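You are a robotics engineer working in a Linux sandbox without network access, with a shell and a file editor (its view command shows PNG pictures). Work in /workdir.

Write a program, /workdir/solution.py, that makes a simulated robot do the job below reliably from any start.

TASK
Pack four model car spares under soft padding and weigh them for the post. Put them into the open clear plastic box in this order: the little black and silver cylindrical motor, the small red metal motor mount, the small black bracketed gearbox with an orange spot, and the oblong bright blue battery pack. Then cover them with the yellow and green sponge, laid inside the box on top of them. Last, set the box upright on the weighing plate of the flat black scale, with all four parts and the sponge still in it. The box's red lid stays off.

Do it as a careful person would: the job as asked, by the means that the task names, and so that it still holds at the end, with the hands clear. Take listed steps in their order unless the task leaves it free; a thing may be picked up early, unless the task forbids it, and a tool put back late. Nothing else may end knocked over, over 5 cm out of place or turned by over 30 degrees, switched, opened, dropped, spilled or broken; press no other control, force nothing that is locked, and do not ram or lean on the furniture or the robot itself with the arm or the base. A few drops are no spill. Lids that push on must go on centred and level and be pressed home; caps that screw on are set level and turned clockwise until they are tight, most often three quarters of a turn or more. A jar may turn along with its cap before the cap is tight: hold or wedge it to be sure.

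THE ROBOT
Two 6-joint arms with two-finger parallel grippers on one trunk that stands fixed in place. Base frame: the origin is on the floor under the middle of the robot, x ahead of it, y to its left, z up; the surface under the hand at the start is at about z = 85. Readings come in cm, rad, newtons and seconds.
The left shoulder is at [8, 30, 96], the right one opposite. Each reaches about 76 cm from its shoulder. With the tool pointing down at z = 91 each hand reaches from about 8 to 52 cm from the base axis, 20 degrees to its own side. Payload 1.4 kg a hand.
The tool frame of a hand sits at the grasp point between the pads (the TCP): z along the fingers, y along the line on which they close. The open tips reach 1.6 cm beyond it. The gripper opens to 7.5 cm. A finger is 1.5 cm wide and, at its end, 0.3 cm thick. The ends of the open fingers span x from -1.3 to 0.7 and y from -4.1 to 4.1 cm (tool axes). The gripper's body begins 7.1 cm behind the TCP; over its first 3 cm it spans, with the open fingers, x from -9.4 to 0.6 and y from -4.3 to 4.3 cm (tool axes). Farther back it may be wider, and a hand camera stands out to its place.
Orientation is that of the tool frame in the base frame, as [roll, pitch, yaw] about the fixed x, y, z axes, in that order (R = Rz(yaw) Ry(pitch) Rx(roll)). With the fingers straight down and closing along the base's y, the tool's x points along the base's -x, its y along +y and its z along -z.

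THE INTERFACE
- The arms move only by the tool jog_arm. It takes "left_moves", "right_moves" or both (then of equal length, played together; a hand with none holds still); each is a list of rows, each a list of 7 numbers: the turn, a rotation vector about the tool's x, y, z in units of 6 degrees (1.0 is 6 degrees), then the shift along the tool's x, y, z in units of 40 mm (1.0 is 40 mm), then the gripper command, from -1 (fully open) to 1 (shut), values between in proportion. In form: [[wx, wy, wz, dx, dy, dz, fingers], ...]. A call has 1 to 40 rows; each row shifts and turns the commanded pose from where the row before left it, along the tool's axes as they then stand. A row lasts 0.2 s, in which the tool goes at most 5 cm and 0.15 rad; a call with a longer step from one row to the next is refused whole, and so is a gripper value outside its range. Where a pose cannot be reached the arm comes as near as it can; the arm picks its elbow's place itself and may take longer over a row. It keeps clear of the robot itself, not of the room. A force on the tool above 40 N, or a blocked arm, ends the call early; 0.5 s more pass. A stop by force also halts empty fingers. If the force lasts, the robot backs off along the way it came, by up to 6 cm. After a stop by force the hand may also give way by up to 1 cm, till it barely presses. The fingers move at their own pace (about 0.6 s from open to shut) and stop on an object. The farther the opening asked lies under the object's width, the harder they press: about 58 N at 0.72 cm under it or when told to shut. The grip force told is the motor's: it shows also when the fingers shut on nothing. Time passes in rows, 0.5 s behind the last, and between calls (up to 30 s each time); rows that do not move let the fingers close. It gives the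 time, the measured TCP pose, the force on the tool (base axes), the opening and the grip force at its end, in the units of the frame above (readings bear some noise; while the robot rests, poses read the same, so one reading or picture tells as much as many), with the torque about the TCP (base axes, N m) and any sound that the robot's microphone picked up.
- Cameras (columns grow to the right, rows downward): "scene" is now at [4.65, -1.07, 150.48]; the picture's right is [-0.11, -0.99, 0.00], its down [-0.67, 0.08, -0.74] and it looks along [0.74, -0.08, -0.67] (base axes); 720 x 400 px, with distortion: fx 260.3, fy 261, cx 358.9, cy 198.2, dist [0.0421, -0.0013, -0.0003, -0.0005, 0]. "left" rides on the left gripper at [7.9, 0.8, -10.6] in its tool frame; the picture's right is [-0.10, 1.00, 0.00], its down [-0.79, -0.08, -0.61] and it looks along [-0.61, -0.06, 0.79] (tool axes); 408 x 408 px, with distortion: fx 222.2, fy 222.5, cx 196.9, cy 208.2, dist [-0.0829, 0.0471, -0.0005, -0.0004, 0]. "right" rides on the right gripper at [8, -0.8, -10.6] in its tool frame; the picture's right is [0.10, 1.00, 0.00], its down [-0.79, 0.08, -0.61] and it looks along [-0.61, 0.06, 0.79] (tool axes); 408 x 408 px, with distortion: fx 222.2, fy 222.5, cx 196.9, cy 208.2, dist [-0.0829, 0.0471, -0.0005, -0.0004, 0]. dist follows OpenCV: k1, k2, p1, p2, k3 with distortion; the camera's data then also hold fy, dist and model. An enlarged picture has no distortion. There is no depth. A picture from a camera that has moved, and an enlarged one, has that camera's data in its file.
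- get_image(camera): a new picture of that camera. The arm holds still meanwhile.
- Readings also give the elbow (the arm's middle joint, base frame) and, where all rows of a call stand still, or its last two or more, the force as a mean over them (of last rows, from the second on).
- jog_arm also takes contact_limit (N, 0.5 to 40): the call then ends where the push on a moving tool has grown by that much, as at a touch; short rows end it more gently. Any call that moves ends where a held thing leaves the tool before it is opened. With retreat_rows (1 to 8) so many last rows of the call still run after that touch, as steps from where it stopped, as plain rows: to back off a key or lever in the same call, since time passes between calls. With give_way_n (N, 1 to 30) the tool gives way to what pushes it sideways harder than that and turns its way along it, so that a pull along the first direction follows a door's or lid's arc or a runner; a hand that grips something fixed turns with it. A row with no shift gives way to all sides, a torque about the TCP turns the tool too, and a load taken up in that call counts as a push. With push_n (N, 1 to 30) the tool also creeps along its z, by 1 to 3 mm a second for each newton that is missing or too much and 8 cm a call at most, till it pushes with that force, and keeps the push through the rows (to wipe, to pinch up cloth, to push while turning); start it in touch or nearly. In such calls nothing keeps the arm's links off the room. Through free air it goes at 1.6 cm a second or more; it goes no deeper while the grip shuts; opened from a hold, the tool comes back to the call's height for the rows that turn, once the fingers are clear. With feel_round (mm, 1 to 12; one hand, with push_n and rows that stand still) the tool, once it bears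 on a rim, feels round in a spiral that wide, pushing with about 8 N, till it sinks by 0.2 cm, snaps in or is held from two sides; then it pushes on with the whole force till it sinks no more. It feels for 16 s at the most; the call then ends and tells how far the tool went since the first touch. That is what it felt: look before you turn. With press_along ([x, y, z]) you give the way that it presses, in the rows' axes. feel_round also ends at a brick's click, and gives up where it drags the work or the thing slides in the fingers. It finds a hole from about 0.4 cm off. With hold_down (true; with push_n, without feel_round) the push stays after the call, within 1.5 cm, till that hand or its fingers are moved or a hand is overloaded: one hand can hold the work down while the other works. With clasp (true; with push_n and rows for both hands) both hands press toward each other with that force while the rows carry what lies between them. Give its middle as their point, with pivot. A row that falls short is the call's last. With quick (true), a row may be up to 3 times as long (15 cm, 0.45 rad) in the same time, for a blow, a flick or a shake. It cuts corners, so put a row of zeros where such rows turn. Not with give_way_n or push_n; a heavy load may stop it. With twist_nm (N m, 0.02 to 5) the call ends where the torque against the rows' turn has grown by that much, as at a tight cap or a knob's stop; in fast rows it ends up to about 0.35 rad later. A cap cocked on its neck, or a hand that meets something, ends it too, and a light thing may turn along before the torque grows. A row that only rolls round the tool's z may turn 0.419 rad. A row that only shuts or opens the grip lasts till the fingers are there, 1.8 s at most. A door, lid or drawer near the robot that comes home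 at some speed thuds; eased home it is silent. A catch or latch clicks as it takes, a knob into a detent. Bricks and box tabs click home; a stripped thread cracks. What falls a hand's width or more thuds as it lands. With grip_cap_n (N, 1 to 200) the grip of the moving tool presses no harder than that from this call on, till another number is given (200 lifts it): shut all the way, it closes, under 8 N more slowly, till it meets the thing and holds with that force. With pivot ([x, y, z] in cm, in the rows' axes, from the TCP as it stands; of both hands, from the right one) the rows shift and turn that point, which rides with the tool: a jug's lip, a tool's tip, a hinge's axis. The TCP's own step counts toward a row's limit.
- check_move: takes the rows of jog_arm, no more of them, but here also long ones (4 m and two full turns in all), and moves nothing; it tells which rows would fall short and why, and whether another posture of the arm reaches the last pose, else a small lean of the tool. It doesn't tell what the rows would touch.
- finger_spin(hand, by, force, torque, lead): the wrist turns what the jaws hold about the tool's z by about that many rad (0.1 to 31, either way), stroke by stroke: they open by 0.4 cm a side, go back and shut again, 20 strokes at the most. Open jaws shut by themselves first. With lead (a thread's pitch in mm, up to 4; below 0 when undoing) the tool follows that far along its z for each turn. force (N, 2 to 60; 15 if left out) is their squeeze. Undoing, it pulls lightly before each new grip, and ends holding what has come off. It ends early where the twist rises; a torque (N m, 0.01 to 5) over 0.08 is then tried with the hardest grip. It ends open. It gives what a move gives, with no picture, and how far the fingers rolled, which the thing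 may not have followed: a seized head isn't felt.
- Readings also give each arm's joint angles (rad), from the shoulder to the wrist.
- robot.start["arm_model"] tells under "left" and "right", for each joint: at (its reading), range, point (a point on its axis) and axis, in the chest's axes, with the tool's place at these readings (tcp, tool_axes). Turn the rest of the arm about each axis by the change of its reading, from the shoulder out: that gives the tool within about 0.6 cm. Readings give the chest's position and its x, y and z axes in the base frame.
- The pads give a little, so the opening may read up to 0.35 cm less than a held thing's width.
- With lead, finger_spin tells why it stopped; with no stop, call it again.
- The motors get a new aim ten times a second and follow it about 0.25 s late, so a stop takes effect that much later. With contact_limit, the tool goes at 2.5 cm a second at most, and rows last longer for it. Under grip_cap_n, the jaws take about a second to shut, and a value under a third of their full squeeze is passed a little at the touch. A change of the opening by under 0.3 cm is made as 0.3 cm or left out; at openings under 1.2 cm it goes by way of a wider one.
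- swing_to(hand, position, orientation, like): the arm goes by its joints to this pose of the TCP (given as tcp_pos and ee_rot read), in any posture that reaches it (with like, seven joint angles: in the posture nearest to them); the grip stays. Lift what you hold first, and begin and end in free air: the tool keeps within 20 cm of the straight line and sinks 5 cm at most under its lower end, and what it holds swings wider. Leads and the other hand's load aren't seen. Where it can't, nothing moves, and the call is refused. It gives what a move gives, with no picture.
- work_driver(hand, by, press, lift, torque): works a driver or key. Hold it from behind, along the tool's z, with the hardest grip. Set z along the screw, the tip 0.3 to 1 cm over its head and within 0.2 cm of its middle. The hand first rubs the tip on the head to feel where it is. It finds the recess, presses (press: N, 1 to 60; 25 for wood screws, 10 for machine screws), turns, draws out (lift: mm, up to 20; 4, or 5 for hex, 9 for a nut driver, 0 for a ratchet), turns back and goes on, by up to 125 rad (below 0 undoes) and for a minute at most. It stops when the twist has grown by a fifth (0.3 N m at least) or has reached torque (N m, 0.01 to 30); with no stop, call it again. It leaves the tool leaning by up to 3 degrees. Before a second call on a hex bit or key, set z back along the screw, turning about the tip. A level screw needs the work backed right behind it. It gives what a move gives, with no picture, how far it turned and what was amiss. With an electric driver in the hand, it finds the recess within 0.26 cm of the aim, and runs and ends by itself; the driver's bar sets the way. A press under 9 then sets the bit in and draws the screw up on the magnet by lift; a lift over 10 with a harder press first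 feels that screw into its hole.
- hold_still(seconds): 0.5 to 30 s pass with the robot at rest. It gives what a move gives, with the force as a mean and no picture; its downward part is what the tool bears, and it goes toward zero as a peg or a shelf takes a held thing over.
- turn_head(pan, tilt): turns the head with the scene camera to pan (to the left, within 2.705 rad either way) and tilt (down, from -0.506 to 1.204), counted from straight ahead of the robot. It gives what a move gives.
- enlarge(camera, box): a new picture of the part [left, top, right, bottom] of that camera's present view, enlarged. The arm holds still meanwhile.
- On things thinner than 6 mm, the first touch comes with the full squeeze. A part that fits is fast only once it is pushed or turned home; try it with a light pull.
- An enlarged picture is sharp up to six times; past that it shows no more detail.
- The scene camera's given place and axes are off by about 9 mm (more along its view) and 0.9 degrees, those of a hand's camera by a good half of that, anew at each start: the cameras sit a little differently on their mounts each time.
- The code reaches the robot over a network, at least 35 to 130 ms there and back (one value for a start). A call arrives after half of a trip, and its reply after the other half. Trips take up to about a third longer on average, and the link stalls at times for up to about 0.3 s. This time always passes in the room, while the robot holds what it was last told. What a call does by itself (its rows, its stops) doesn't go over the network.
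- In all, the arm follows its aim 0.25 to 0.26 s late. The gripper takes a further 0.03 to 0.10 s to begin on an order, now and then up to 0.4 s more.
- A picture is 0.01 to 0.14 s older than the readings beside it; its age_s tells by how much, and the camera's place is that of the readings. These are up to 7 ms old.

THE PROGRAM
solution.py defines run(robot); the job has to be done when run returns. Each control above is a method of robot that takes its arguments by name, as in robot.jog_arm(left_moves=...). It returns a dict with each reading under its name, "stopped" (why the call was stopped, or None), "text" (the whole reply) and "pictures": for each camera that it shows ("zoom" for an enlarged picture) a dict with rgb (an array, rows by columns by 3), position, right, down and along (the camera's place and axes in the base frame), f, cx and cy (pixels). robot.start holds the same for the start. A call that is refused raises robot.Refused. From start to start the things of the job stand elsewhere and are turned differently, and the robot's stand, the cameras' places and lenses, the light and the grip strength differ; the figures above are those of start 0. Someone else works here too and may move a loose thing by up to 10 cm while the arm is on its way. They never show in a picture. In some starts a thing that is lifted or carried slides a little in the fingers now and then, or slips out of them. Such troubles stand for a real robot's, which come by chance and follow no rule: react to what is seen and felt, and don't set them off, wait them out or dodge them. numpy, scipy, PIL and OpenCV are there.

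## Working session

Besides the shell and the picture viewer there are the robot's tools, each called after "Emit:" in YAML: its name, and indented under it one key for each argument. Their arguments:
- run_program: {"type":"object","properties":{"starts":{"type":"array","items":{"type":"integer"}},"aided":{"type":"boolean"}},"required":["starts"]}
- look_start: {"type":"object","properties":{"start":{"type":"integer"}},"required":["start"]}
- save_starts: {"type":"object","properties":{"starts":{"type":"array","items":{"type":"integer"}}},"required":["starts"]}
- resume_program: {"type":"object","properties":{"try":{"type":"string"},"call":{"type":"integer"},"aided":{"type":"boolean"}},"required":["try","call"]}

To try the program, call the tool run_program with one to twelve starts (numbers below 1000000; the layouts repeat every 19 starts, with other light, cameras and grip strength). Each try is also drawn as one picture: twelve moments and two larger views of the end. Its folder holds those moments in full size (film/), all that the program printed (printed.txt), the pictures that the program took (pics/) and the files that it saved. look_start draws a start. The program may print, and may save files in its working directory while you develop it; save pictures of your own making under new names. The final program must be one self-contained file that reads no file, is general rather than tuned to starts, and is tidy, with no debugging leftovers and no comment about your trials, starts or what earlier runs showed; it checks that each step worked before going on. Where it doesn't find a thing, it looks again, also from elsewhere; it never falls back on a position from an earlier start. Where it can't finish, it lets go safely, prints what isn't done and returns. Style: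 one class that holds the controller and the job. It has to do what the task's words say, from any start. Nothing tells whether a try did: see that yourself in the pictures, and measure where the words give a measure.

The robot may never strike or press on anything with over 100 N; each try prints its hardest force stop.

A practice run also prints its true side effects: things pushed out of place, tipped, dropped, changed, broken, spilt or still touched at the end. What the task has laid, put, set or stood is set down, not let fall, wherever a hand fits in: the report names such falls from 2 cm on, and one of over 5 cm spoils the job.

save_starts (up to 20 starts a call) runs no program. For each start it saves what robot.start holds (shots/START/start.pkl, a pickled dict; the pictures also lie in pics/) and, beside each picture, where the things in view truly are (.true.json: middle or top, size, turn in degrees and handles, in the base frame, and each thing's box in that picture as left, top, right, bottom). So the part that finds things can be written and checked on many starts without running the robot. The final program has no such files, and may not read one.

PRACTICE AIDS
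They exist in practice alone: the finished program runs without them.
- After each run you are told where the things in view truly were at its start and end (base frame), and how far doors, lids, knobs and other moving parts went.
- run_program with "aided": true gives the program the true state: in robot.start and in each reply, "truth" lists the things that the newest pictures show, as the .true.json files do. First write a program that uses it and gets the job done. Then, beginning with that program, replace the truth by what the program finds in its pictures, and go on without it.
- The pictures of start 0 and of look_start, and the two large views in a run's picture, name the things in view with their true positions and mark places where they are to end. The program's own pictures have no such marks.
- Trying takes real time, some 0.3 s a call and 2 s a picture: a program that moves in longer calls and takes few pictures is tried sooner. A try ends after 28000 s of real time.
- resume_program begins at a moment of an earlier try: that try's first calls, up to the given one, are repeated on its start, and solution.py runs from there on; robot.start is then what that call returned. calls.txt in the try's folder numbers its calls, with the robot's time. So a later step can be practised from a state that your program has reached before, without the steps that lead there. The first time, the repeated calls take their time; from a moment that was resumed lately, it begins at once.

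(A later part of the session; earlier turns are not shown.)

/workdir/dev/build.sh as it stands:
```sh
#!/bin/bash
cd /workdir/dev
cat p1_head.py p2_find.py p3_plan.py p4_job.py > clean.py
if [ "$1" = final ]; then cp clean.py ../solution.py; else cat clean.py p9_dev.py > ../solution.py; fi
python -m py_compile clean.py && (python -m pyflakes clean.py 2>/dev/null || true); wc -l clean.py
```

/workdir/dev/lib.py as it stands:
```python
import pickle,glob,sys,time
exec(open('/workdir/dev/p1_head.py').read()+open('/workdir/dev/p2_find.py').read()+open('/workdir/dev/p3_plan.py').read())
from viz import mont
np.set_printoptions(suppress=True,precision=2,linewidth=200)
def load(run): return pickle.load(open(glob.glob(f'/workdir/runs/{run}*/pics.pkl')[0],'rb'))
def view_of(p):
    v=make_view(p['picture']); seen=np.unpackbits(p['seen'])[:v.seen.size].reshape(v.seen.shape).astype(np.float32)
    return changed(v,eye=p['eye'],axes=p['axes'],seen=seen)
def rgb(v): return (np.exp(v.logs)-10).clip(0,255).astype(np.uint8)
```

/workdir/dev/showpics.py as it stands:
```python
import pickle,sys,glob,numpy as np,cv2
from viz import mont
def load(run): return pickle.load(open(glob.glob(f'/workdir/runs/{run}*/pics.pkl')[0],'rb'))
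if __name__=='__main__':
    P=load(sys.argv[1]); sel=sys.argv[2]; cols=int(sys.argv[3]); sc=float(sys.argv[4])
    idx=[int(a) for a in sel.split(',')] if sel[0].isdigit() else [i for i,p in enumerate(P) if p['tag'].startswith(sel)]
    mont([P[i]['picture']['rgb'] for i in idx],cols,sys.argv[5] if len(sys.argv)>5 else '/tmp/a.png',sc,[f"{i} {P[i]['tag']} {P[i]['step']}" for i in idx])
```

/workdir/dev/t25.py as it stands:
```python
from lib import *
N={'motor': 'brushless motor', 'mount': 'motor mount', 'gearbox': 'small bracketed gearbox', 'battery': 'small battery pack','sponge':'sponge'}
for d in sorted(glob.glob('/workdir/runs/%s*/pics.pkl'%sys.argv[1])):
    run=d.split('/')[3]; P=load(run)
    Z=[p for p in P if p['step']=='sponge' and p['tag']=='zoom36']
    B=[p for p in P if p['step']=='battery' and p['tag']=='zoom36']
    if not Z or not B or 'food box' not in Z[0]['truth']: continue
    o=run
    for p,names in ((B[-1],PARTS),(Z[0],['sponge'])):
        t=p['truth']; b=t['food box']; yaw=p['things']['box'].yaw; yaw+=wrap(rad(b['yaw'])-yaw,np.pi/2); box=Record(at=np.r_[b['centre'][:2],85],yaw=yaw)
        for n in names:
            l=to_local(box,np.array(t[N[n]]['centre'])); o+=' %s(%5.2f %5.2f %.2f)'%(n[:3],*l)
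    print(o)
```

```bash
cd /workdir/dev; ./build.sh; cat sumry.py lg.sh
```

```text
1498 clean.py
import re,glob,sys
for d in sorted(glob.glob(f'/workdir/runs/{sys.argv[1]}*/dev.log')):
    L=open(d).read().split('\n'); ev=[]; step=''
    for l in L:
        m=re.match(r' *([\d.]+) +(.*)',l)
        if not m: continue
        t,s=m.groups(); t=t.split('.')[0]
        if s.startswith('TRANSFER'): step=s.split()[1][:3]
        for key,tag in (('pick -> False','PICKFAIL'),('put -> None','PUTNONE'),('DRAW_NEARER','drag'),('FETCH_BOX','fetch'),('SEARCH','SEARCH'),('descend -> False','descF'),('LET_GO','LETGO'),('register -> None','reg0'),('find_packed','fp0' if '-> None' in s else None),('find_cover','fc0' if '-> None' in s else None),('refit','moved' if 'MOVED' in s else None)):
            if s.startswith(key) and tag: ev.append(f'{step}:{tag}@{t}')
        if re.search(r'\] (force|contact|block|held|slip|[A-Za-z]{4,})',s) and s.startswith('move'): ev.append(f'{step}:stop@{t}')
        if s.startswith('fingers 0.0') and step=='spo': ev.append('w'+re.search(r'w([\d.]+)',s).group(1))
        if s.startswith('find_cover -> ('): ev.append(re.search(r'\(.*\)',s).group(0).replace(',1.8 ',' '))
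    print(d.split('/')[3],L[-2].split()[0],' '.join(ev),open(d.replace('dev.log','printed.txt')).read().strip()[:150])
#!/bin/bash
# usage: lg.sh run from to [m]  (m: with moves)
f=$(ls /workdir/runs/$1*/dev.log | head -1)
awk -v a=$2 -v b=$3 '{t=$1+0; if ($1 ~ /^[0-9.]+$/) k=(t>=a && t<=b); if (k) print}' $f | grep -vE "park ->|PARK|transfer ->|descend -> True|DESCEND|release ->|^ *truth" | { if [ -z "$4" ]; then grep -vE " move [lr] .*\] *$"; else cat; fi; } | sed -E 's/ [0-9.]+s$//; s/(bias \[[^]]*\] \[[^]]*\]).*/\1/; s/,85\.0 / /g; s/ +/ /g' | cut -c1-${W:-170}
```

Emit:
run_program:
  starts: [128,86,58,51,54,44,45,50]
  aided: true

```text
start 128: the program ran to its end; ended at 581 s after 275 calls; force stops 0; side effects: none; picture: runs/021_start128/film.png
truly, at the start (base frame, cm): brushless motor middle [43.3, 12.7, 85.8], turned 22.0 degrees; food box middle [54.7, -9.1, 88.0], turned -53.0 degrees; motor mount middle [53.9, 22.7, 85.5], turned -35.0 degrees; small bracketed gearbox middle [47.1, 8.3, 85.6], turned 28.0 degrees; small battery pack middle [47.7, 16.3, 85.5], turned -166.0 degrees; sponge middle [76.7, -24.9, 86.6]; scale pan top [66.6, 3.0, 86.8], turned 135.0 degrees; pickup body shell middle [69.6, 35.0, 88.8], turned -45.0 degrees; scale middle [67.9, 4.2, 85.9], turned 135.0 degrees
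truly, at the end (base frame, cm): brushless motor middle [68.6, 5.5, 88.0], turned -7.0 degrees; food box middle [66.4, 2.7, 89.8], turned -99.0 degrees; motor mount middle [65.4, 5.3, 87.7], turned 160.0 degrees; small battery pack middle [65.4, -0.7, 87.7], turned 60.0 degrees; sponge middle [66.1, 2.0, 90.1]; scale pan top [66.6, 3.0, 86.8], turned 135.0 degrees
truly, parts that move: scale tare button slides from 0 (shut) to 2 (open) mm: -0 at the start, -0 to -0 on the way, -0 at the end; throttle stick turns from 0 (shut) to 25 (open) degrees: 0 at the start, 0 to 0 on the way, 0 at the end; radio power switch slides from 0 (shut) to 10 (open) mm: 0 at the start, 0 to 0 on the way, 0 at the end; front right wheel turns from 0 (shut) to 360 (open) degrees: -0 at the start, -0 to -0 on the way, -0 at the end; steering tie rod turns from 0 (shut) to 30 (open) degrees: -0 at the start, -0 to -0 on the way, -0 at the end; left steering knuckle turns from 0 (shut) to 28 (open) degrees: 0 at the start, 0 to 0 on the way, 0 at the end; steering stick turns from 0 (shut) to 25 (open) degrees: -0 at the start, -0 to -0 on the way, -0 at the end; front left wheel turns from 0 (shut) to 360 (open) degrees: -0 at the start, -0 to -0 on the way, -0 at the end

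start 86: the program ran to its end; ended at 427 s after 219 calls; force stops 0; side effects: none; picture: runs/021_start86/film.png
truly, at the start (base frame, cm): brushless motor middle [39.8, 10.4, 85.8], turned 44.0 degrees; food box middle [51.7, -6.3, 88.0], turned -48.0 degrees; motor mount middle [59.8, 17.5, 85.5], turned 120.0 degrees; small bracketed gearbox middle [50.7, 7.8, 85.6], turned -45.0 degrees; small battery pack middle [51.6, 23.2, 85.5], turned 117.0 degrees; sponge middle [74.7, -18.0, 86.6]; scale pan top [66.6, 3.0, 86.8], turned 135.0 degrees; pickup body shell middle [69.6, 35.0, 88.8], turned -45.0 degrees; scale tare button middle [70.1, 14.2, 86.9], slid to -0.0 (shut 0.0, open 0.2); scale middle [67.9, 4.2, 85.9], turned 135.0 degrees
truly, at the end (base frame, cm): brushless motor middle [67.0, 5.5, 88.0], turned 28.0 degrees; food box middle [66.8, 2.7, 89.8], turned -54.0 degrees; motor mount middle [63.7, 4.1, 87.7], turned 22.0 degrees; small bracketed gearbox middle [66.8, 1.8, 87.8], turned -74.0 degrees; small battery pack middle [68.9, -1.4, 87.7], turned 115.0 degrees; sponge middle [67.4, 1.9, 90.1]
truly, parts that move: scale tare button slides from 0 (shut) to 2 (open) mm: -0 at the start, -0 to -0 on the way, -0 at the end; throttle stick turns from 0 (shut) to 25 (open) degrees: 0 at the start, 0 to 0 on the way, 0 at the end; radio power switch slides from 0 (shut) to 10 (open) mm: 0 at the start, 0 to 0 on the way, 0 at the end; steering stick turns from 0 (shut) to 25 (open) degrees: -0 at the start, -0 to -0 on the way, -0 at the end; front right wheel turns from 0 (shut) to 360 (open) degrees: -0 at the start, -0 to -0 on the way, -0 at the end

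start 58: the program ran to its end; ended at 412 s after 208 calls; force stops 0; side effects: none; picture: runs/021_start58/film.png
truly, at the start (base frame, cm): brushless motor middle [49.7, 31.8, 85.8], turned 88.0 degrees; food box middle [51.8, 6.4, 88.0], turned -89.0 degrees; motor mount middle [68.2, 17.6, 85.5], turned 68.0 degrees; small bracketed gearbox middle [62.7, 18.4, 85.6], turned -153.0 degrees; small battery pack middle [58.1, 31.3, 85.5], turned -63.0 degrees; sponge middle [59.7, -24.6, 86.6]; scale pan top [69.2, 5.0, 86.8], turned 90.0 degrees
truly, at the end (base frame, cm): food box middle [67.6, 5.3, 89.8], turned -94.0 degrees; motor mount middle [66.4, 10.6, 87.9], turned 93.0 degrees; sponge middle [67.4, 5.0, 90.1]; scale pan top [69.2, 5.0, 86.8], turned 90.0 degrees
truly, parts that move: scale tare button slides from 0 (shut) to 2 (open) mm: -0 at the start, -0 to -0 on the way, -0 at the end; front right wheel turns from 0 (shut) to 360 (open) degrees: -0 at the start, -0 to -0 on the way, -0 at the end; front left wheel turns from 0 (shut) to 360 (open) degrees: -0 at the start, -0 to -0 on the way, -0 at the end; battery strap turns from 0 (shut) to 180 (open) degrees: 180 at the start, 180 to 180 on the way, 180 at the end; steering tie rod turns from 0 (shut) to 30 (open) degrees: -0 at the start, -0 to -0 on the way, -0 at the end; radio power switch slides from 0 (shut) to 10 (open) mm: 0 at the start, 0 to 0 on the way, 0 at the end; steering stick turns from 0 (shut) to 25 (open) degrees: -0 at the start, -0 to -0 on the way, -0 at the end; throttle stick turns from 0 (shut) to 25 (open) degrees: 0 at the start, 0 to 0 on the way, 0 at the end

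start 51: the program ran to its end; ended at 382 s after 210 calls; force stops 0; side effects: none; picture: runs/021_start51/film.png
truly, at the start (base frame, cm): brushless motor middle [44.8, 23.9, 85.8], turned -103.0 degrees; food box middle [42.7, -10.8, 88.0], turned -93.0 degrees; motor mount middle [58.1, 19.7, 85.5], turned 138.0 degrees; small bracketed gearbox middle [65.7, 20.3, 85.6], turned 31.0 degrees; small battery pack middle [49.3, 14.3, 85.5], turned -32.0 degrees; sponge middle [46.6, -26.8, 86.6]; scale pan top [59.2, -5.0, 86.8], turned 90.0 degrees; scale middle [61.0, -5.0, 85.9], turned 90.0 degrees; scale tare button middle [69.6, 0.5, 86.9], slid to -0.0 (shut 0.0, open 0.2); front right wheel middle [73.1, -58.0, 96.6], turned to -0.0 degrees (shut 0.0, open 360.0); light kit lead middle [74.3, -58.5, 85.9], turned -90.0 degrees
truly, at the end (base frame, cm): brushless motor middle [60.0, -1.8, 88.0], turned -89.0 degrees; food box middle [59.2, -4.8, 89.8], turned -90.0 degrees; motor mount middle [57.5, -2.2, 87.7], turned 172.0 degrees; small bracketed gearbox middle [59.4, -5.3, 87.8], turned 5.0 degrees; small battery pack middle [58.8, -8.8, 87.7], turned -3.0 degrees; sponge middle [59.4, -5.6, 90.1]; scale pan top [59.2, -5.0, 86.8], turned 90.0 degrees
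truly, parts that move: scale tare button slides from 0 (shut) to 2 (open) mm: -0 at the start, -0 to -0 on the way, -0 at the end; front right wheel turns from 0 (shut) to 360 (open) degrees: -0 at the start, -0 to -0 on the way, -0 at the end; throttle stick turns from 0 (shut) to 25 (open) degrees: 0 at the start, 0 to 0 on the way, 0 at the end; radio power switch slides from 0 (shut) to 10 (open) mm: 0 at the start, 0 to 0 on the way, 0 at the end; front left wheel turns from 0 (shut) to 360 (open) degrees: -0 at the start, -0 to -0 on the way, -0 at the end; battery strap turns from 0 (shut) to 180 (open) degrees: 180 at the start, 180 to 180 on the way, 180 at the end; steering stick turns from 0 (shut) to 25 (open) degrees: -0 at the start, -0 to -0 on the way, -0 at the end; steering tie rod turns from 0 (shut) to 30 (open) degrees: -0 at the start, -0 to -0 on the way, -0 at the end

start 54: the program ran to its end; ended at 479 s after 241 calls; force stops 1, the hardest at 40 N; side effects: none; picture: runs/021_start54/film.png
truly, at the start (base frame, cm): brushless motor middle [48.8, 12.0, 85.8], turned -67.0 degrees; food box middle [42.5, -10.7, 88.0], turned -81.0 degrees; motor mount middle [53.5, 1.1, 85.5], turned -20.0 degrees; small bracketed gearbox middle [55.3, 9.0, 85.6], turned 105.0 degrees; small battery pack middle [40.0, 10.4, 85.5], turned -92.0 degrees; sponge middle [57.9, -34.0, 86.6]; scale pan top [59.2, -10.0, 86.8], turned 90.0 degrees; scale middle [61.0, -10.0, 85.9], turned 90.0 degrees; scale tare button middle [69.6, -4.5, 86.9], slid to -0.0 (shut 0.0, open 0.2)
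truly, at the end (base frame, cm): brushless motor middle [60.9, -13.0, 88.0], turned -105.0 degrees; food box middle [58.8, -9.9, 89.8], turned -90.0 degrees; motor mount middle [56.4, -13.4, 87.7], turned 94.0 degrees; small bracketed gearbox middle [58.8, -12.9, 87.8], turned 93.0 degrees; small battery pack middle [58.8, -15.2, 87.7], turned -178.0 degrees; sponge middle [58.5, -10.5, 89.8]
truly, parts that move: scale tare button slides from 0 (shut) to 2 (open) mm: -0 at the start, -0 to -0 on the way, -0 at the end; radio power switch slides from 0 (shut) to 10 (open) mm: 0 at the start, 0 to 0 on the way, 0 at the end; front right wheel turns from 0 (shut) to 360 (open) degrees: -0 at the start, -0 to -0 on the way, -0 at the end; steering stick turns from 0 (shut) to 25 (open) degrees: -0 at the start, -0 to -0 on the way, -0 at the end; throttle stick turns from 0 (shut) to 25 (open) degrees: 0 at the start, 0 to 0 on the way, 0 at the end; battery strap turns from 0 (shut) to 180 (open) degrees: 180 at the start, 180 to 180 on the way, 180 at the end

start 44: the program ran to its end; ended at 362 s after 201 calls; force stops 0; side effects: none; picture: runs/021_start44/film.png
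truly, at the start (base frame, cm): brushless motor middle [46.0, 7.6, 85.8], turned -134.0 degrees; food box middle [45.0, -5.0, 88.0], turned -90.0 degrees; motor mount middle [45.1, 16.7, 85.5], turned 132.0 degrees; small bracketed gearbox middle [56.1, 12.0, 85.6], turned -178.0 degrees; small battery pack middle [57.2, 21.6, 85.5], turned 117.0 degrees; sponge middle [49.4, -30.2, 86.6]; scale pan top [59.2, -5.0, 86.8], turned 90.0 degrees; scale middle [61.0, -5.0, 85.9], turned 90.0 degrees; scale tare button middle [69.6, 0.5, 86.9], slid to -0.0 (shut 0.0, open 0.2); front right wheel middle [73.1, -58.0, 96.6], turned to -0.0 degrees (shut 0.0, open 360.0); light kit lead middle [74.3, -58.5, 85.9], turned -90.0 degrees
truly, at the end (base frame, cm): brushless motor middle [60.8, -1.5, 88.0], turned -90.0 degrees; food box middle [59.8, -4.6, 89.8], turned -90.0 degrees; motor mount middle [58.5, -1.7, 87.7], turned 90.0 degrees; small bracketed gearbox middle [60.1, -4.7, 87.8], turned -172.0 degrees; small battery pack middle [59.7, -8.1, 87.7], turned 167.0 degrees; sponge middle [59.9, -5.4, 90.1]; scale pan top [59.2, -5.0, 86.8], turned 90.0 degrees
truly, parts that move: scale tare button slides from 0 (shut) to 2 (open) mm: -0 at the start, -0 to -0 on the way, -0 at the end; front right wheel turns from 0 (shut) to 360 (open) degrees: -0 at the start, -0 to -0 on the way, -0 at the end; throttle stick turns from 0 (shut) to 25 (open) degrees: 0 at the start, 0 to 0 on the way, 0 at the end; radio power switch slides from 0 (shut) to 10 (open) mm: 0 at the start, 0 to 0 on the way, 0 at the end; battery strap turns from 0 (shut) to 180 (open) degrees: 180 at the start, 180 to 180 on the way, 180 at the end; front left wheel turns from 0 (shut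) to 360 (open) degrees: -0 at the start, -0 to -0 on the way, -0 at the end; left steering knuckle turns from 0 (shut) to 28 (open) degrees: 0 at the start, 0 to 0 on the way, 0 at the end; steering stick turns from 0 (shut) to 25 (open) degrees: -0 at the start, -0 to -0 on the way, -0 at the end

start 45: the program ran to its end; ended at 376 s after 200 calls; force stops 0; side effects: none; picture: runs/021_start45/film.png
truly, at the start (base frame, cm): brushless motor middle [39.0, 5.5, 85.8], turned 114.0 degrees; food box middle [42.2, -9.9, 88.0], turned -96.0 degrees; motor mount middle [52.6, 3.0, 85.5], turned 70.0 degrees; small bracketed gearbox middle [62.9, 2.8, 85.6], turned 93.0 degrees; small battery pack middle [43.7, 2.3, 85.5], turned -69.0 degrees; sponge middle [45.3, -25.7, 86.6]; scale pan top [59.2, -10.0, 86.8], turned 90.0 degrees; scale middle [61.0, -10.0, 85.9], turned 90.0 degrees
truly, at the end (base frame, cm): brushless motor middle [61.3, -6.1, 88.0], turned 89.0 degrees; food box middle [59.4, -9.6, 89.8], turned -89.0 degrees; motor mount middle [58.3, -7.3, 87.7], turned -162.0 degrees; small bracketed gearbox middle [60.3, -10.0, 87.8], turned 93.0 degrees; small battery pack middle [59.4, -13.3, 87.7], turned -4.0 degrees; sponge middle [59.4, -10.4, 90.1]; scale pan top [59.2, -10.0, 86.8], turned 90.0 degrees
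truly, parts that move: scale tare button slides from 0 (shut) to 2 (open) mm: -0 at the start, -0 to -0 on the way, -0 at the end; front right wheel turns from 0 (shut) to 360 (open) degrees: -0 at the start, -0 to -0 on the way, -0 at the end; battery strap turns from 0 (shut) to 180 (open) degrees: 180 at the start, 180 to 180 on the way, 180 at the end; front left wheel turns from 0 (shut) to 360 (open) degrees: -0 at the start, -0 to -0 on the way, -0 at the end; radio power switch slides from 0 (shut) to 10 (open) mm: 0 at the start, 0 to 0 on the way, 0 at the end; throttle stick turns from 0 (shut) to 25 (open) degrees: 0 at the start, 0 to 0 on the way, 0 at the end; steering stick turns from 0 (shut) to 25 (open) degrees: -0 at the start, -0 to -0 on the way, -0 at the end

start 50: the program ran to its end; ended at 360 s after 206 calls; force stops 0; side effects: none; picture: runs/021_start50/film.png
truly, at the start (base frame, cm): brushless motor middle [48.3, 22.8, 85.8], turned -52.0 degrees; food box middle [45.0, -5.0, 88.0], turned -90.0 degrees; motor mount middle [42.4, 15.9, 85.5], turned -90.0 degrees; small bracketed gearbox middle [56.0, 21.8, 85.6], turned -77.0 degrees; small battery pack middle [42.8, 22.3, 85.5], turned -126.0 degrees; sponge middle [50.9, -28.2, 86.6]; scale pan top [59.2, -5.0, 86.8], turned 90.0 degrees; scale middle [61.0, -5.0, 85.9], turned 90.0 degrees; scale tare button middle [69.6, 0.5, 86.9], slid to -0.0 (shut 0.0, open 0.2); front right wheel middle [73.1, -58.0, 96.6], turned to -0.0 degrees (shut 0.0, open 360.0); light kit lead middle [74.3, -58.5, 85.9], turned -90.0 degrees
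truly, at the end (base frame, cm): brushless motor middle [61.3, -1.8, 88.0], turned -91.0 degrees; food box middle [59.1, -4.9, 89.8], turned -90.0 degrees; motor mount middle [58.2, -2.6, 87.7], turned -91.0 degrees; small bracketed gearbox middle [59.9, -5.1, 87.8], turned -99.0 degrees; small battery pack middle [58.9, -8.4, 87.7], turned 177.0 degrees; sponge middle [59.4, -5.1, 90.1]; scale pan top [59.2, -5.0, 86.8], turned 90.0 degrees
truly, parts that move: scale tare button slides from 0 (shut) to 2 (open) mm: -0 at the start, -0 to -0 on the way, -0 at the end; front right wheel turns from 0 (shut) to 360 (open) degrees: -0 at the start, -0 to -0 on the way, -0 at the end; throttle stick turns from 0 (shut) to 25 (open) degrees: 0 at the start, 0 to 0 on the way, 0 at the end; battery strap turns from 0 (shut) to 180 (open) degrees: 180 at the start, 180 to 180 on the way, 180 at the end; front left wheel turns from 0 (shut) to 360 (open) degrees: -0 at the start, -0 to -0 on the way, -0 at the end; steering tie rod turns from 0 (shut) to 30 (open) degrees: -0 at the start, -0 to -0 on the way, -0 at the end; left steering knuckle turns from 0 (shut) to 28 (open) degrees: 0 at the start, 0 to 0 on the way, 0 at the end; radio power switch slides from 0 (shut) to 10 (open) mm: 0 at the start, 0 to 0 on the way, 0 at the end
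```

```bash
cd /workdir/dev; python sumry.py 021; python t25.py 021
```

```text
021_start128 580.2 mot:fetch@47 spo:drag@339 spo:fetch@372 spo:reg0@401 spo:moved@401 spo:PICKFAIL@401 spo:fetch@410 spo:reg0@439 spo:moved@439 w0.66 w4.67 (0.80,0.13 y2 s0.95) box:descF@565 (0.78,0.16 y0 s0.95) 
021_start44 360.9 w4.91 (0.90,0.51 y2 s0.88) (1.01,0.69 y4 s0.87) 
021_start45 375.2 mou:reg0@147 w4.76 spo:reg0@305 (0.98,0.35 y2 s0.92) (1.02,0.46 y2 s0.88) 
021_start50 359.2 mou:PICKFAIL@105 w4.61 (0.20,0.50 y2 s0.93) (0.31,0.59 y2 s0.84) 
021_start51 381.3 w4.60 spo:reg0@303 (0.97,0.46 y0 s0.94) (1.02,0.77 y2 s0.85) 
021_start54 477.7 mou:PICKFAIL@131 w4.80 spo:reg0@366 (0.25,0.26 y0 s0.94) box:reg0@414 box:stop@428 box:descF@428 box:PICKFAIL@432 (0.60,0.19 y0 s0.90) 
021_start58 411.3 mou:descF@156 mou:fp0@170 w4.15 (0.51,0.28 y-4 s0.93) box:stop@399 box:descF@399 (0.28,0.32 y-2 s0.96) 
021_start86 425.5 gea:reg0@198 spo:drag@285 w3.94 (1.34,0.06 y0 s0.88) box:descF@407 (1.18,0.25 y-6 s0.96) 
021_start128 mot(-3.10  1.65 1.20) mou(-2.34 -1.44 0.90) gea( 0.20  1.12 1.00) bat( 3.46 -0.11 0.90) spo( 0.71 -0.18 3.30)
021_start44 mot(-3.00  1.00 1.20) mou(-2.90 -1.30 0.90) gea( 0.10  0.30 1.00) bat( 3.50 -0.10 0.90) spo( 0.90  0.10 3.30)
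021_start45 mot(-3.49  1.64 1.20) mou(-2.29 -1.15 0.90) gea( 0.34  0.64 1.00) bat( 3.64 -0.22 0.90) spo( 0.81 -0.14 3.30)
021_start50 mot(-3.10  2.10 1.20) mou(-2.30 -1.00 0.90) gea( 0.20  0.70 1.00) bat( 3.50 -0.30 0.90) spo( 0.20  0.20 3.30)
021_start51 mot(-3.06  0.79 1.20) mou(-2.59 -1.68 0.90) gea( 0.39  0.23 1.00) bat( 3.94 -0.43 0.90) spo( 0.89  0.16 3.30)
021_start54 mot(-2.97  1.83 1.20) mou(-3.45 -1.54 0.90) gea( 0.48 -0.17 1.00) bat( 3.85  0.07 0.90) spo( 0.11  0.09 3.30)
021_start58 mot(-2.74  1.70 1.20) mou(-5.16 -1.62 1.10) gea( 0.42  0.69 1.00) bat( 3.72  0.37 0.90) spo( 0.50 -0.02 3.40)
021_start86 mot(-2.29  1.80 1.20) mou(-3.16 -1.40 0.90) gea( 0.71 -0.27 1.00) bat( 4.81 -0.20 0.90) spo( 1.27 -0.14 3.30)
```

```bash
cd /workdir/dev; W=210 ./lg.sh 021_start54 400 480 m | head -70
```

```text
 400.4 fingers 7.5 {} -> w7.45 grip 0.1 pose [43.33 -12.55 96.83 | 99 40 0] F [-2. 0. 1.] 
 400.4 put -> (0.40,-0.08,2.5 y180 s0.00)
 401.2 move r [43.33 -12.55 97.50 | 99 40 0] err [ 0.01 -0.02 -0.17] [ 0.1 -0.1 -0.1] w7.45 F [-4. 1. -1.] 
 408.2 move r [22.00 -55.00 101.00 | -57 10 0] err [ 0.12 0.11 -0.04] [ 0.5 0.2 -0.1] w7.45 F [-2. 2. -3.] 
 408.2 pic 33 zoom100
 408.2 fit_box 1.50 -> (42.55,-10.32 y-80 s0.52)
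 408.2 fit_box 32 -> (42.62,-10.25 y-80 s0.46)
 408.2 fit_box 1.00 -> (42.55,-10.32 y-80 s0.52)
 408.2 find_scale -> (60.81,-9.40 y-0 s0.95)
 408.2 find_sponge -> None
 408.2 survey box:(42.55,-10.32 y-80 s0.52) scale:(60.81,-9.40 y-0 s0.95) 
 408.2 IS_PLACED sponge (0.40,-0.08,2.5 y180 s0.00)
 408.2 pic 34 zoom36
 408.2 find_cover -> (0.25,0.26,1.8 y0 s0.94)
 408.2 is_placed -> True
 408.2 TRANSFER box
 408.2 IS_PLACED box None
 408.2 is_placed -> False
 408.2 plan_transfer box -> <cost 0.2 [43.43 -17.97 90.37 | 7 25 5] right>
 408.2 PICK box <cost 0.2 [43.43 -17.97 90.37 | 7 25 5] right>
 408.2 INSPECT right box [42.46 -18.31 94.37 | 7 25 5]
 408.2 viewpoint -> <cost 1.3 [40.77 -10.58 98.50 | 8 10 0] right>
 414.7 move r [40.77 -10.58 98.50 | 8 10 0] err [ 0.16 -0.52 0.18] [-0.7 -0.2 0.3] w7.45 F [-8. -5. -4.] 
 414.7 register -> None
 414.7 pic 35 lookr
 414.7 bias [ 0.21 1.11 -0.27] [1.55 1.39 1.2 ]
 414.7 fit_box 2.50 -> (42.41,-8.82 y-80 s0.37)
 414.7 refit box OK
 414.7 inspect -> (42.41,-8.82 y-80 s0.52)
 416.8 move r [42.32 -16.81 96.00 | 7 25 5] err [ 0.18 0.27 -0.39] [ 0.2 -0.4 -0.5] w5.35 F [2. 2. 0.] 
 417.7 move r [42.32 -16.81 94.37 | 7 25 5] err [ 0.02 -0.15 0.03] [-0.1 -0. 0. ] w4.15 F [7. 3. 2.] 
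 417.7 register -> <n113 rot [-1.7 -0.26 0.04] shift [-0.13 -0.92 -0.08]>
 417.7 pic 36 lookr
 417.7 bias [ 0.08 0.19 -0.35] [ 1.8 -0.12 0.42]
 419.4 move r [42.61 -16.71 93.17 | 7 25 5] err [ 0.1 -0.27 0.74] [0.1 1.1 0.1] w2.35 F [-3. -1. -0.] 
 420.3 move r [42.61 -16.71 93.17 | 7 25 5] err [-0.05 0.04 -0.12] [ 0.1 -0. 0.1] w2.35 F [-5. -2. -1.] 
 421.4 move r [42.95 -16.59 91.77 | 7 25 5] err [0.06 0.07 1.05] [0.1 0.7 0.1] w2.35 F [-1. -0. 5.] 
 422.5 move r [42.95 -16.59 91.77 | 7 25 5] err [0.11 0.06 0.94] [-0.3 0.9 0.1] w2.35 F [ 0. -2. 12.] 
 423.4 move r [42.95 -16.59 91.77 | 7 25 5] err [0.12 0.02 0.87] [-0.2 1.1 0.1] w2.35 F [-4. -1. 15.] 
 425.0 move r [43.29 -16.47 90.37 | 7 25 5] err [1.81 0.53 2.21] [-0.6 5.7 0.8] w2.35 F [-5. -2. 19.] 
 426.7 move r [43.29 -16.47 90.37 | 7 25 5] err [1.86 0.46 1.69] [-0.3 5.2 0.4] w2.35 F [-6. -3. 23.] 
 428.7 move r [43.29 -16.47 90.37 | 7 25 5] err [ 0.63 -0.57 -2.24] [-1.2 -0.5 -0.6] w2.35 F [ 0. -0. 1.] stopped in row 4 (right hand): the force on the tool passed its limit at 40 N (the readings are from aft
 428.7 descend -> False
 430.1 fingers 2.4 {} -> w2.35 grip 0.1 pose [43.87 -17.06 88.12 | 6 24 4] F [ 1. -0. -0.] 
 431.3 move r [44.20 -16.95 90.13 | 6 27 5] err [-0.35 -0.04 -0.73] [ 0.3 -1.4 -0.3] w2.35 F [ 0. 0. -2.] 
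 432.5 move r [42.90 -17.40 94.37 | 7 25 5] err [-0.28 0.02 -0.19] [-0.1 -0.6 -0.1] w2.35 F [ 1. -0. -4.] 
 432.5 pick -> False
 433.5 move r [42.62 -17.38 97.50 | 7 24 5] err [ 0.09 -0.04 0. ] [-0. 0.1 0. ] w7.50 F [-3. -0. -4.] 
 437.8 move r [22.00 -55.00 101.00 | -57 10 0] err [ 0.38 -0.06 -0.04] [ 0.1 -0. 0.9] w7.50 F [ 4. -3. 1.] 
 437.8 pic 37 zoom100
 437.8 fit_box 1.50 -> (43.20,-8.75 y-86 s0.58)
 437.8 fit_box 32 -> (43.25,-8.75 y-86 s0.52)
 437.8 fit_box 1.00 -> (43.18,-8.75 y-87 s0.58)
 437.8 find_scale -> (60.56,-9.65 y-0 s0.96)
 437.8 survey box:(43.18,-8.75 y-87 s0.58) scale:(60.56,-9.65 y-0 s0.96) 
 437.8 IS_PLACED box None
 437.8 is_placed -> False
 437.8 plan_transfer box -> <cost 0.1 [43.25 -16.45 90.37 | 1 25 5] right>
 437.8 PICK box <cost 0.1 [43.25 -16.45 90.37 | 1 25 5] right>
 437.8 INSPECT right box [42.25 -16.69 94.37 | 1 25 5]
 437.8 viewpoint -> <cost 1.3 [41.38 -8.74 98.50 | -0 10 0] right>
 444.4 move r [41.38 -8.74 98.50 | -0 10 0] err [-0.27 -0.35 0.32] [-0. 0.4 -0. ] w7.50 F [-4. -4. -3.] 
 444.4 register -> <n196 rot [-0.6 -0.02 -0.42] shift [ 0.22 -0.36 0.03]>
 444.4 pic 38 lookr
 444.4 bias [ 0.3 -0.17 -0.32] [ 2.11 -0.71 0.74]
 444.4 fit_box 2.50 -> (43.32,-8.82 y-87 s0.37)
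 444.4 refit box OK
 444.4 inspect -> (43.32,-8.82 y-87 s0.58)
 446.4 move r [42.39 -16.76 96.00 | 1 25 5] err [ 0.19 0.29 -0.42] [ 0.2 -0.8 -0.9] w5.70 F [-1. 0. -0.] 
 447.5 move r [42.39 -16.76 94.37 | 1 25 5] err [ 0.06 0.01 -0. ] [0.1 0.1 0.3] w3.90 F [0. 1. 0.] 
```

```bash
cd /workdir/dev; W=210 ./lg.sh 021_start58 100 172 m | head -70; grep -n "truth" ../runs/021_start58/dev.log | cut -c1-220
```

```text
 123.7 move l [63.86 18.61 97.50 | 345 40 0] err [-0.34 -0.21 0.93] [ 0.3 0.9 -0.3] w3.56 F [1. 1. 3.] 
 124.7 move l [64.35 18.52 94.50 | 345 40 0] err [ 0.07 -0.19 0.01] [ 0. -0.2 -0.2] w3.56 F [ 5. -0. 2.] 
 124.7 register -> <n104 rot [-0.05 -0.46 -0.3 ] shift [-0.3 0.08 -0.01]>
 124.7 pic 15 lookl
 124.7 bias [-0.36 0.22 -0.19] [-0.08 -1. -3.46]
 124.7 fit_small mount -> (67.84,17.76 y75 s0.73 sh0.00)
 124.7 refit mount OK
 124.7 inspect -> (67.84,17.76 y75 s0.77 sh0.00)
 128.0 move l [65.96 18.27 89.50 | 345 40 0] err [-0.27 -0.03 -0.19] [-0.2 -0.4 -0. ] w3.56 F [ 1. -1. 0.] 
 129.2 move l [66.48 18.13 88.10 | 345 40 0] err [-0.06 -0.06 0. ] [-0.2 -0.3 0.1] w3.56 F [-2. 1. 1.] 
 130.4 move l [67.00 17.99 86.70 | 345 40 0] err [ 0.03 -0.02 -0.04] [-0.2 -0.3 0.1] w3.56 F [-6. 1. 0.] 
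 133.0 fingers 0.0 {'grip_cap_n': 25.0} -> w1.33 grip 24.0 pose [67.32 17.94 86.56 | -15 41 -0] F [-2. 0. 1.] 
 133.0 lift_off -> [65.32 17.94 90.56 | -15 41 -0]
 134.3 move l [67.59 17.89 88.57 | -15 42 -0] err [-0.14 0.07 -1. ] [ 0.1 -1.4 -0. ] w1.33 F [13. -4. -0.] 
 135.5 move l [65.32 17.94 90.56 | -15 41 -0] err [ 0.18 0.13 -0.23] [-0.3 0.4 0.2] w1.33 F [13. -2. 2.] 
 135.5 pick -> True
 135.5 PUT left
 135.5 AIM_AT_BOX left
 135.5 viewpoint -> <cost 2.0 [51.56 6.46 98.50 | 3 30 0] left>
 143.0 move l [65.50 18.07 98.50 | -15 46 0] err [ 0. -0.06 -0.37] [ 0.1 -0.5 0.1] w1.33 F [ 1. 1. -1.] 
 145.4 move l [51.56 6.46 98.50 | 3 30 0] err [-0.04 -0.09 0.25] [-0. 0.4 -0.2] w1.33 F [ 2. -1. -0.] 
 145.4 register -> <n161 rot [0.24 0.35 0.24] shift [ 0.3 0.02 -0.1 ]>
 145.4 pic 16 looklH
 145.4 bias [-0.06 0.24 -0.29] [ 0.41 -0.86 -3.68]
 145.4 fit_box 2.50 -> (51.91,6.55 y-88 s0.51)
 145.4 refit box OK
 147.0 move l [48.68 9.19 98.15 | 2 27 -0] err [-0.18 0.02 0.48] [0.3 0.2 0.2] w1.33 F [ 8. -6. 4.] 
 148.1 move l [48.68 9.19 94.83 | 2 27 -0] err [0.07 0.03 0.34] [ 0.1 0. -0.1] w1.33 F [ 4. -3. 2.] 
 148.1 aim_at_box -> [50.67 9.23 87.43 | 2 27 -0]
 150.6 move l [49.86 9.21 90.43 | 2 27 -0] err [-0.05 -0.09 0.58] [ 0.2 0.9 -0.5] w1.33 F [-0. -1. 2.] 
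 151.5 move l [49.86 9.21 90.43 | 2 27 -0] err [-0.07 0.12 -0.31] [-0.2 -0.1 0.1] w1.33 F [-2. 0. 1.] 
 152.7 move l [50.29 9.22 88.83 | 2 27 -0] err [-0.04 -0.01 0.26] [ 0. 0. -0.] w1.33 F [-4. 2. 0.] 
 154.0 move l [50.67 9.23 87.43 | 2 27 -0] err [ 0.5 -0.34 1.12] [ 0.6 1.6 -1. ] w1.33 F [ 1. -2. 5.] 
 155.1 move l [50.67 9.23 87.43 | 2 27 -0] err [ 0.56 -0.37 1.06] [-0. 1.7 -1. ] w1.33 F [-3. -0. 7.] 
 156.2 move l [50.67 9.23 87.43 | 2 27 -0] err [ 0.6 -0.36 1.03] [ 0.2 1.9 -1. ] w1.33 F [-0. -1. 9.] 
 156.2 descend -> False
 156.2 RELEASE left [50.67 9.23 87.43 | 2 27 -0]
 157.8 fingers 2.0 {} -> w2.01 grip 0.1 pose [50.86 9.19 86.85 | 1 26 0] F [ 1. -2. 4.] 
 159.1 move l [51.16 9.05 88.86 | 2 28 -1] err [-0.38 0.23 -1.94] [-0.5 -2. 0.9] w2.01 F [ 0. -1. -1.] 
 160.3 move l [51.08 9.15 88.93 | 2 29 -1] err [-0.82 0.44 -1.18] [-0.5 -2.6 1.4] w2.01 F [-3. 2. -3.] 
 162.3 move l [48.68 9.19 94.83 | 2 27 -0] err [0.06 0.1 0.14] [-0.1 0.2 -0.3] w2.01 F [ 1. -0. -2.] 
 164.1 fingers 7.5 {} -> w7.50 grip 0.0 pose [48.83 9.28 95.38 | 2 27 -1] F [ 4. -2. 1.] 
 164.1 put -> (-2.30,-0.27,1.6 y180 s0.00)
 165.0 move l [48.83 9.28 97.50 | 2 27 -1] err [-0.31 -0.11 -0.33] [-0.4 -0.3 0.1] w7.50 F [-1. 1. -3.] 
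 170.5 move l [22.00 55.00 101.00 | 57 10 0] err [ 0. 0.17 -0.07] [ 0.5 0.2 -0.7] w7.50 F [-1. -1. -1.] 
 170.5 pic 17 zoom100
 170.5 fit_box 1.50 -> (51.70,6.77 y-87 s0.73)
 170.5 fit_box 1.00 -> (51.70,6.77 y-87 s0.73)
 170.5 find_scale -> (70.79,5.11 y0 s0.98)
 170.5 find_sponge -> (59.94,-24.26 y76 s0.95)
 170.5 survey box:(51.70,6.77 y-87 s0.73) scale:(70.79,5.11 y0 s0.98) sponge:(59.94,-24.26 y76 s0.95) battery:(58.10,31.09 y115 s0.93 sh0.32) gearbox:(62.83,18.41 y-155 s0.74 sh0.02) 
 170.5 IS_PLACED mount (-2.30,-0.27,1.6 y180 s0.00)
 170.5 pic 18 zoom36
 170.5 find_packed mount -> None
 170.5 is_placed -> True
 170.5 TRANSFER gearbox
 170.5 IS_PLACED gearbox None
 170.5 is_placed -> False
 170.5 plan_transfer gearbox -> <cost 2.7 [62.31 19.09 86.70 | -53 40 0] left>
 170.5 PICK gearbox <cost 2.7 [62.31 19.09 86.70 | -53 40 0] left>
 170.5 INSPECT left gearbox [60.50 21.50 94.50 | -53 40 0]
 170.5 viewpoint -> <cost 1.0 [60.50 21.50 94.50 | -53 40 0] left>
57:        truth mot(49.70,31.80,85.80 y88) mou(68.20,17.60,85.50 y68) gea(62.70,18.40,85.60 y-153) bat(58.10,31.30,85.50 y-63) spo(59.70,-24.60,86.60 y0) box(51.80,6.40,88.00 y-89) sca(71.00,5.00,85.90 y90)
121:        truth mot(52.60,9.40,86.20 y90) mou(68.20,17.60,85.50 y68) gea(62.70,18.40,85.60 y-153) bat(58.10,31.30,85.50 y-63) spo(59.70,-24.60,86.60 y0) box(51.80,6.40,88.00 y-89) sca(71.00,5.00,85.90 y90)
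192:        truth mot(53.10,9.50,86.20 y92) mou(50.40,8.80,86.10 y91) gea(62.70,18.40,85.60 y-153) bat(58.10,31.30,85.50 y-63) spo(59.70,-24.60,86.60 y0) box(51.50,6.70,88.00 y-88) sca(71.00,5.00,85.90 y90)
260:        truth mot(53.10,9.50,86.20 y92) mou(49.70,11.80,86.10 y99) gea(52.20,6.30,86.00 y-75) bat(58.10,31.30,85.50 y-63) spo(59.70,-24.60,86.60 y0) box(51.50,6.70,88.00 y-88) sca(71.00,5.00,85.90 y90)
333:        truth mot(53.10,9.50,86.20 y92) mou(49.70,11.80,86.10 y99) gea(52.20,6.30,86.00 y-75) bat(52.00,3.00,85.90 y6) spo(59.70,-24.60,86.60 y0) box(51.50,6.70,88.00 y-88) sca(71.00,5.00,85.90 y90)
414:        truth mot(53.20,9.40,86.20 y92) mou(49.80,11.80,86.10 y100) gea(52.20,6.20,86.00 y-74) bat(52.00,3.00,85.90 y7) spo(51.60,6.20,88.40 y0) box(51.60,6.70,88.00 y-88) sca(71.00,5.00,85.90 y90)
477:        truth mot(69.60,8.00,88.00 y95) mou(66.40,10.60,87.90 y93) gea(68.20,4.90,87.80 y-81) bat(68.00,1.80,87.70 y3) spo(67.40,5.00,90.10 y0) box(67.60,5.30,89.80 y-94) sca(71.00,5.00,85.90 y90)
```

```bash
cd /workdir/dev; W=210 ./lg.sh 021_start58 80 118 | grep -E "aim_at_box ->|put ->|find_packed|plan_"; W=210 ./lg.sh 021_start58 198 232 m | head -50; python showpics.py 021_start58 14,16,18,20,22,24 3 0.9
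```

```text
 81.1 put -> (-3.07,1.22,0.6 y180 s0.00)
 87.4 find_packed motor -> (-2.85,1.14,0.4 y178 s0.52)
 87.4 plan_transfer mount -> <cost 5.9 [67.25 17.74 86.70 | 345 40 0] left>
 87.4 plan_fetch -> <cost 6.1 [47.82 6.82 90.26 | 268 40 6] left>
 200.7 move l [61.29 19.37 95.02 | -53 40 -0] err [ 0.04 -0.02 -0.48] [ 0.4 -0.5 -0.5] w2.14 F [-0. 0. -2.] 
 205.0 move l [49.58 5.73 95.02 | 13 26 -0] err [-0.15 0.02 1.58] [ 0.3 1.4 -1. ] w2.14 F [-2. 3. -1.] 
 205.8 move l [49.58 5.73 95.02 | 13 26 -0] err [-0.06 -0.07 0.18] [-0. 0.3 0.1] w2.14 F [ 0. -1. 0.] 
 205.8 register -> <n146 rot [0.35 0.65 0.06] shift [ 0.43 -0.08 -0.13]>
 205.8 pic 20 looklH
 205.8 bias [ 0.02 0.09 -0.15] [ 0.44 -0.89 -3.78]
 205.8 fit_box 2.50 -> (51.62,6.77 y-87 s0.62)
 205.8 refit box OK
 205.8 aim_at_box -> [51.41 6.15 87.62 | 13 26 -0]
 208.9 move l [50.64 5.98 90.62 | 13 26 -0] err [ 0.07 0.02 -0.22] [ 0.1 -0.2 0.3] w2.14 F [ 8. -5. 2.] 
 210.2 move l [51.05 6.07 89.02 | 13 26 -0] err [ 0.07 -0.02 0.13] [ 0.1 0.4 -0.3] w2.14 F [ 5. -4. 1.] 
 211.4 move l [51.41 6.15 87.62 | 13 26 -0] err [-0.09 -0. 0.19] [ 0.3 0.1 -0.3] w2.14 F [-1. -0. 2.] 
 211.4 RELEASE left [51.41 6.15 87.62 | 13 26 -0]
 213.0 fingers 2.9 {} -> w2.94 grip 0.1 pose [51.24 6.20 87.46 | 12 26 0] F [-2. 1. 1.] 
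 214.3 move l [51.50 6.06 89.47 | 13 27 -1] err [-0.09 0.17 -1.43] [-0.3 -1.2 0.9] w2.94 F [-1. 1. -2.] 
 216.5 move l [49.51 5.73 95.02 | 13 26 -0] err [-0. 0.11 0.19] [-0.1 0.1 -0.4] w2.94 F [-7. 4. -4.] 
 218.3 fingers 7.5 {} -> w7.50 grip 0.0 pose [49.52 5.85 95.42 | 12 26 -0] F [-1. 1. -2.] 
 218.3 put -> (0.50,0.31,0.7 y-2 s0.00)
 219.1 move l [49.52 5.85 97.50 | 12 26 -0] err [ 0.02 -0.01 1. ] [ 0.4 0.8 -1.1] w7.50 F [-10. 7. -4.] 
 225.0 move l [22.00 55.00 101.00 | 57 10 0] err [0.15 0.09 0.05] [-0.1 0.3 0.7] w7.50 F [ 2. -0. -0.] 
 225.0 pic 21 zoom100
 225.0 fit_box 1.50 -> (51.70,6.77 y-87 s0.71)
 225.0 fit_box 1.00 -> (51.70,6.77 y-87 s0.71)
 225.0 find_scale -> (70.79,5.11 y0 s0.98)
 225.0 find_sponge -> (59.95,-24.26 y76 s0.95)
 225.0 survey box:(51.70,6.77 y-87 s0.71) scale:(70.79,5.11 y0 s0.98) sponge:(59.95,-24.26 y76 s0.95) battery:(58.10,31.09 y115 s0.93 sh0.32) 
 225.0 IS_PLACED gearbox (0.50,0.31,0.7 y-2 s0.00)
 225.0 pic 22 zoom36
 225.0 find_packed gearbox -> (0.53,0.60,0.4 y5 s0.75)
 225.0 is_placed -> True
 225.0 TRANSFER battery
 225.0 IS_PLACED battery None
 225.0 is_placed -> False
 225.0 plan_transfer battery -> <cost 2.2 [57.70 31.61 86.79 | 307 30 0] left>
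 225.0 PICK battery <cost 2.2 [57.70 31.61 86.79 | 307 30 0] left>
 225.0 INSPECT left battery [56.29 33.48 94.59 | 307 30 0]
 225.0 viewpoint -> <cost 0.0 [56.29 33.48 94.59 | 307 30 0] left>
```

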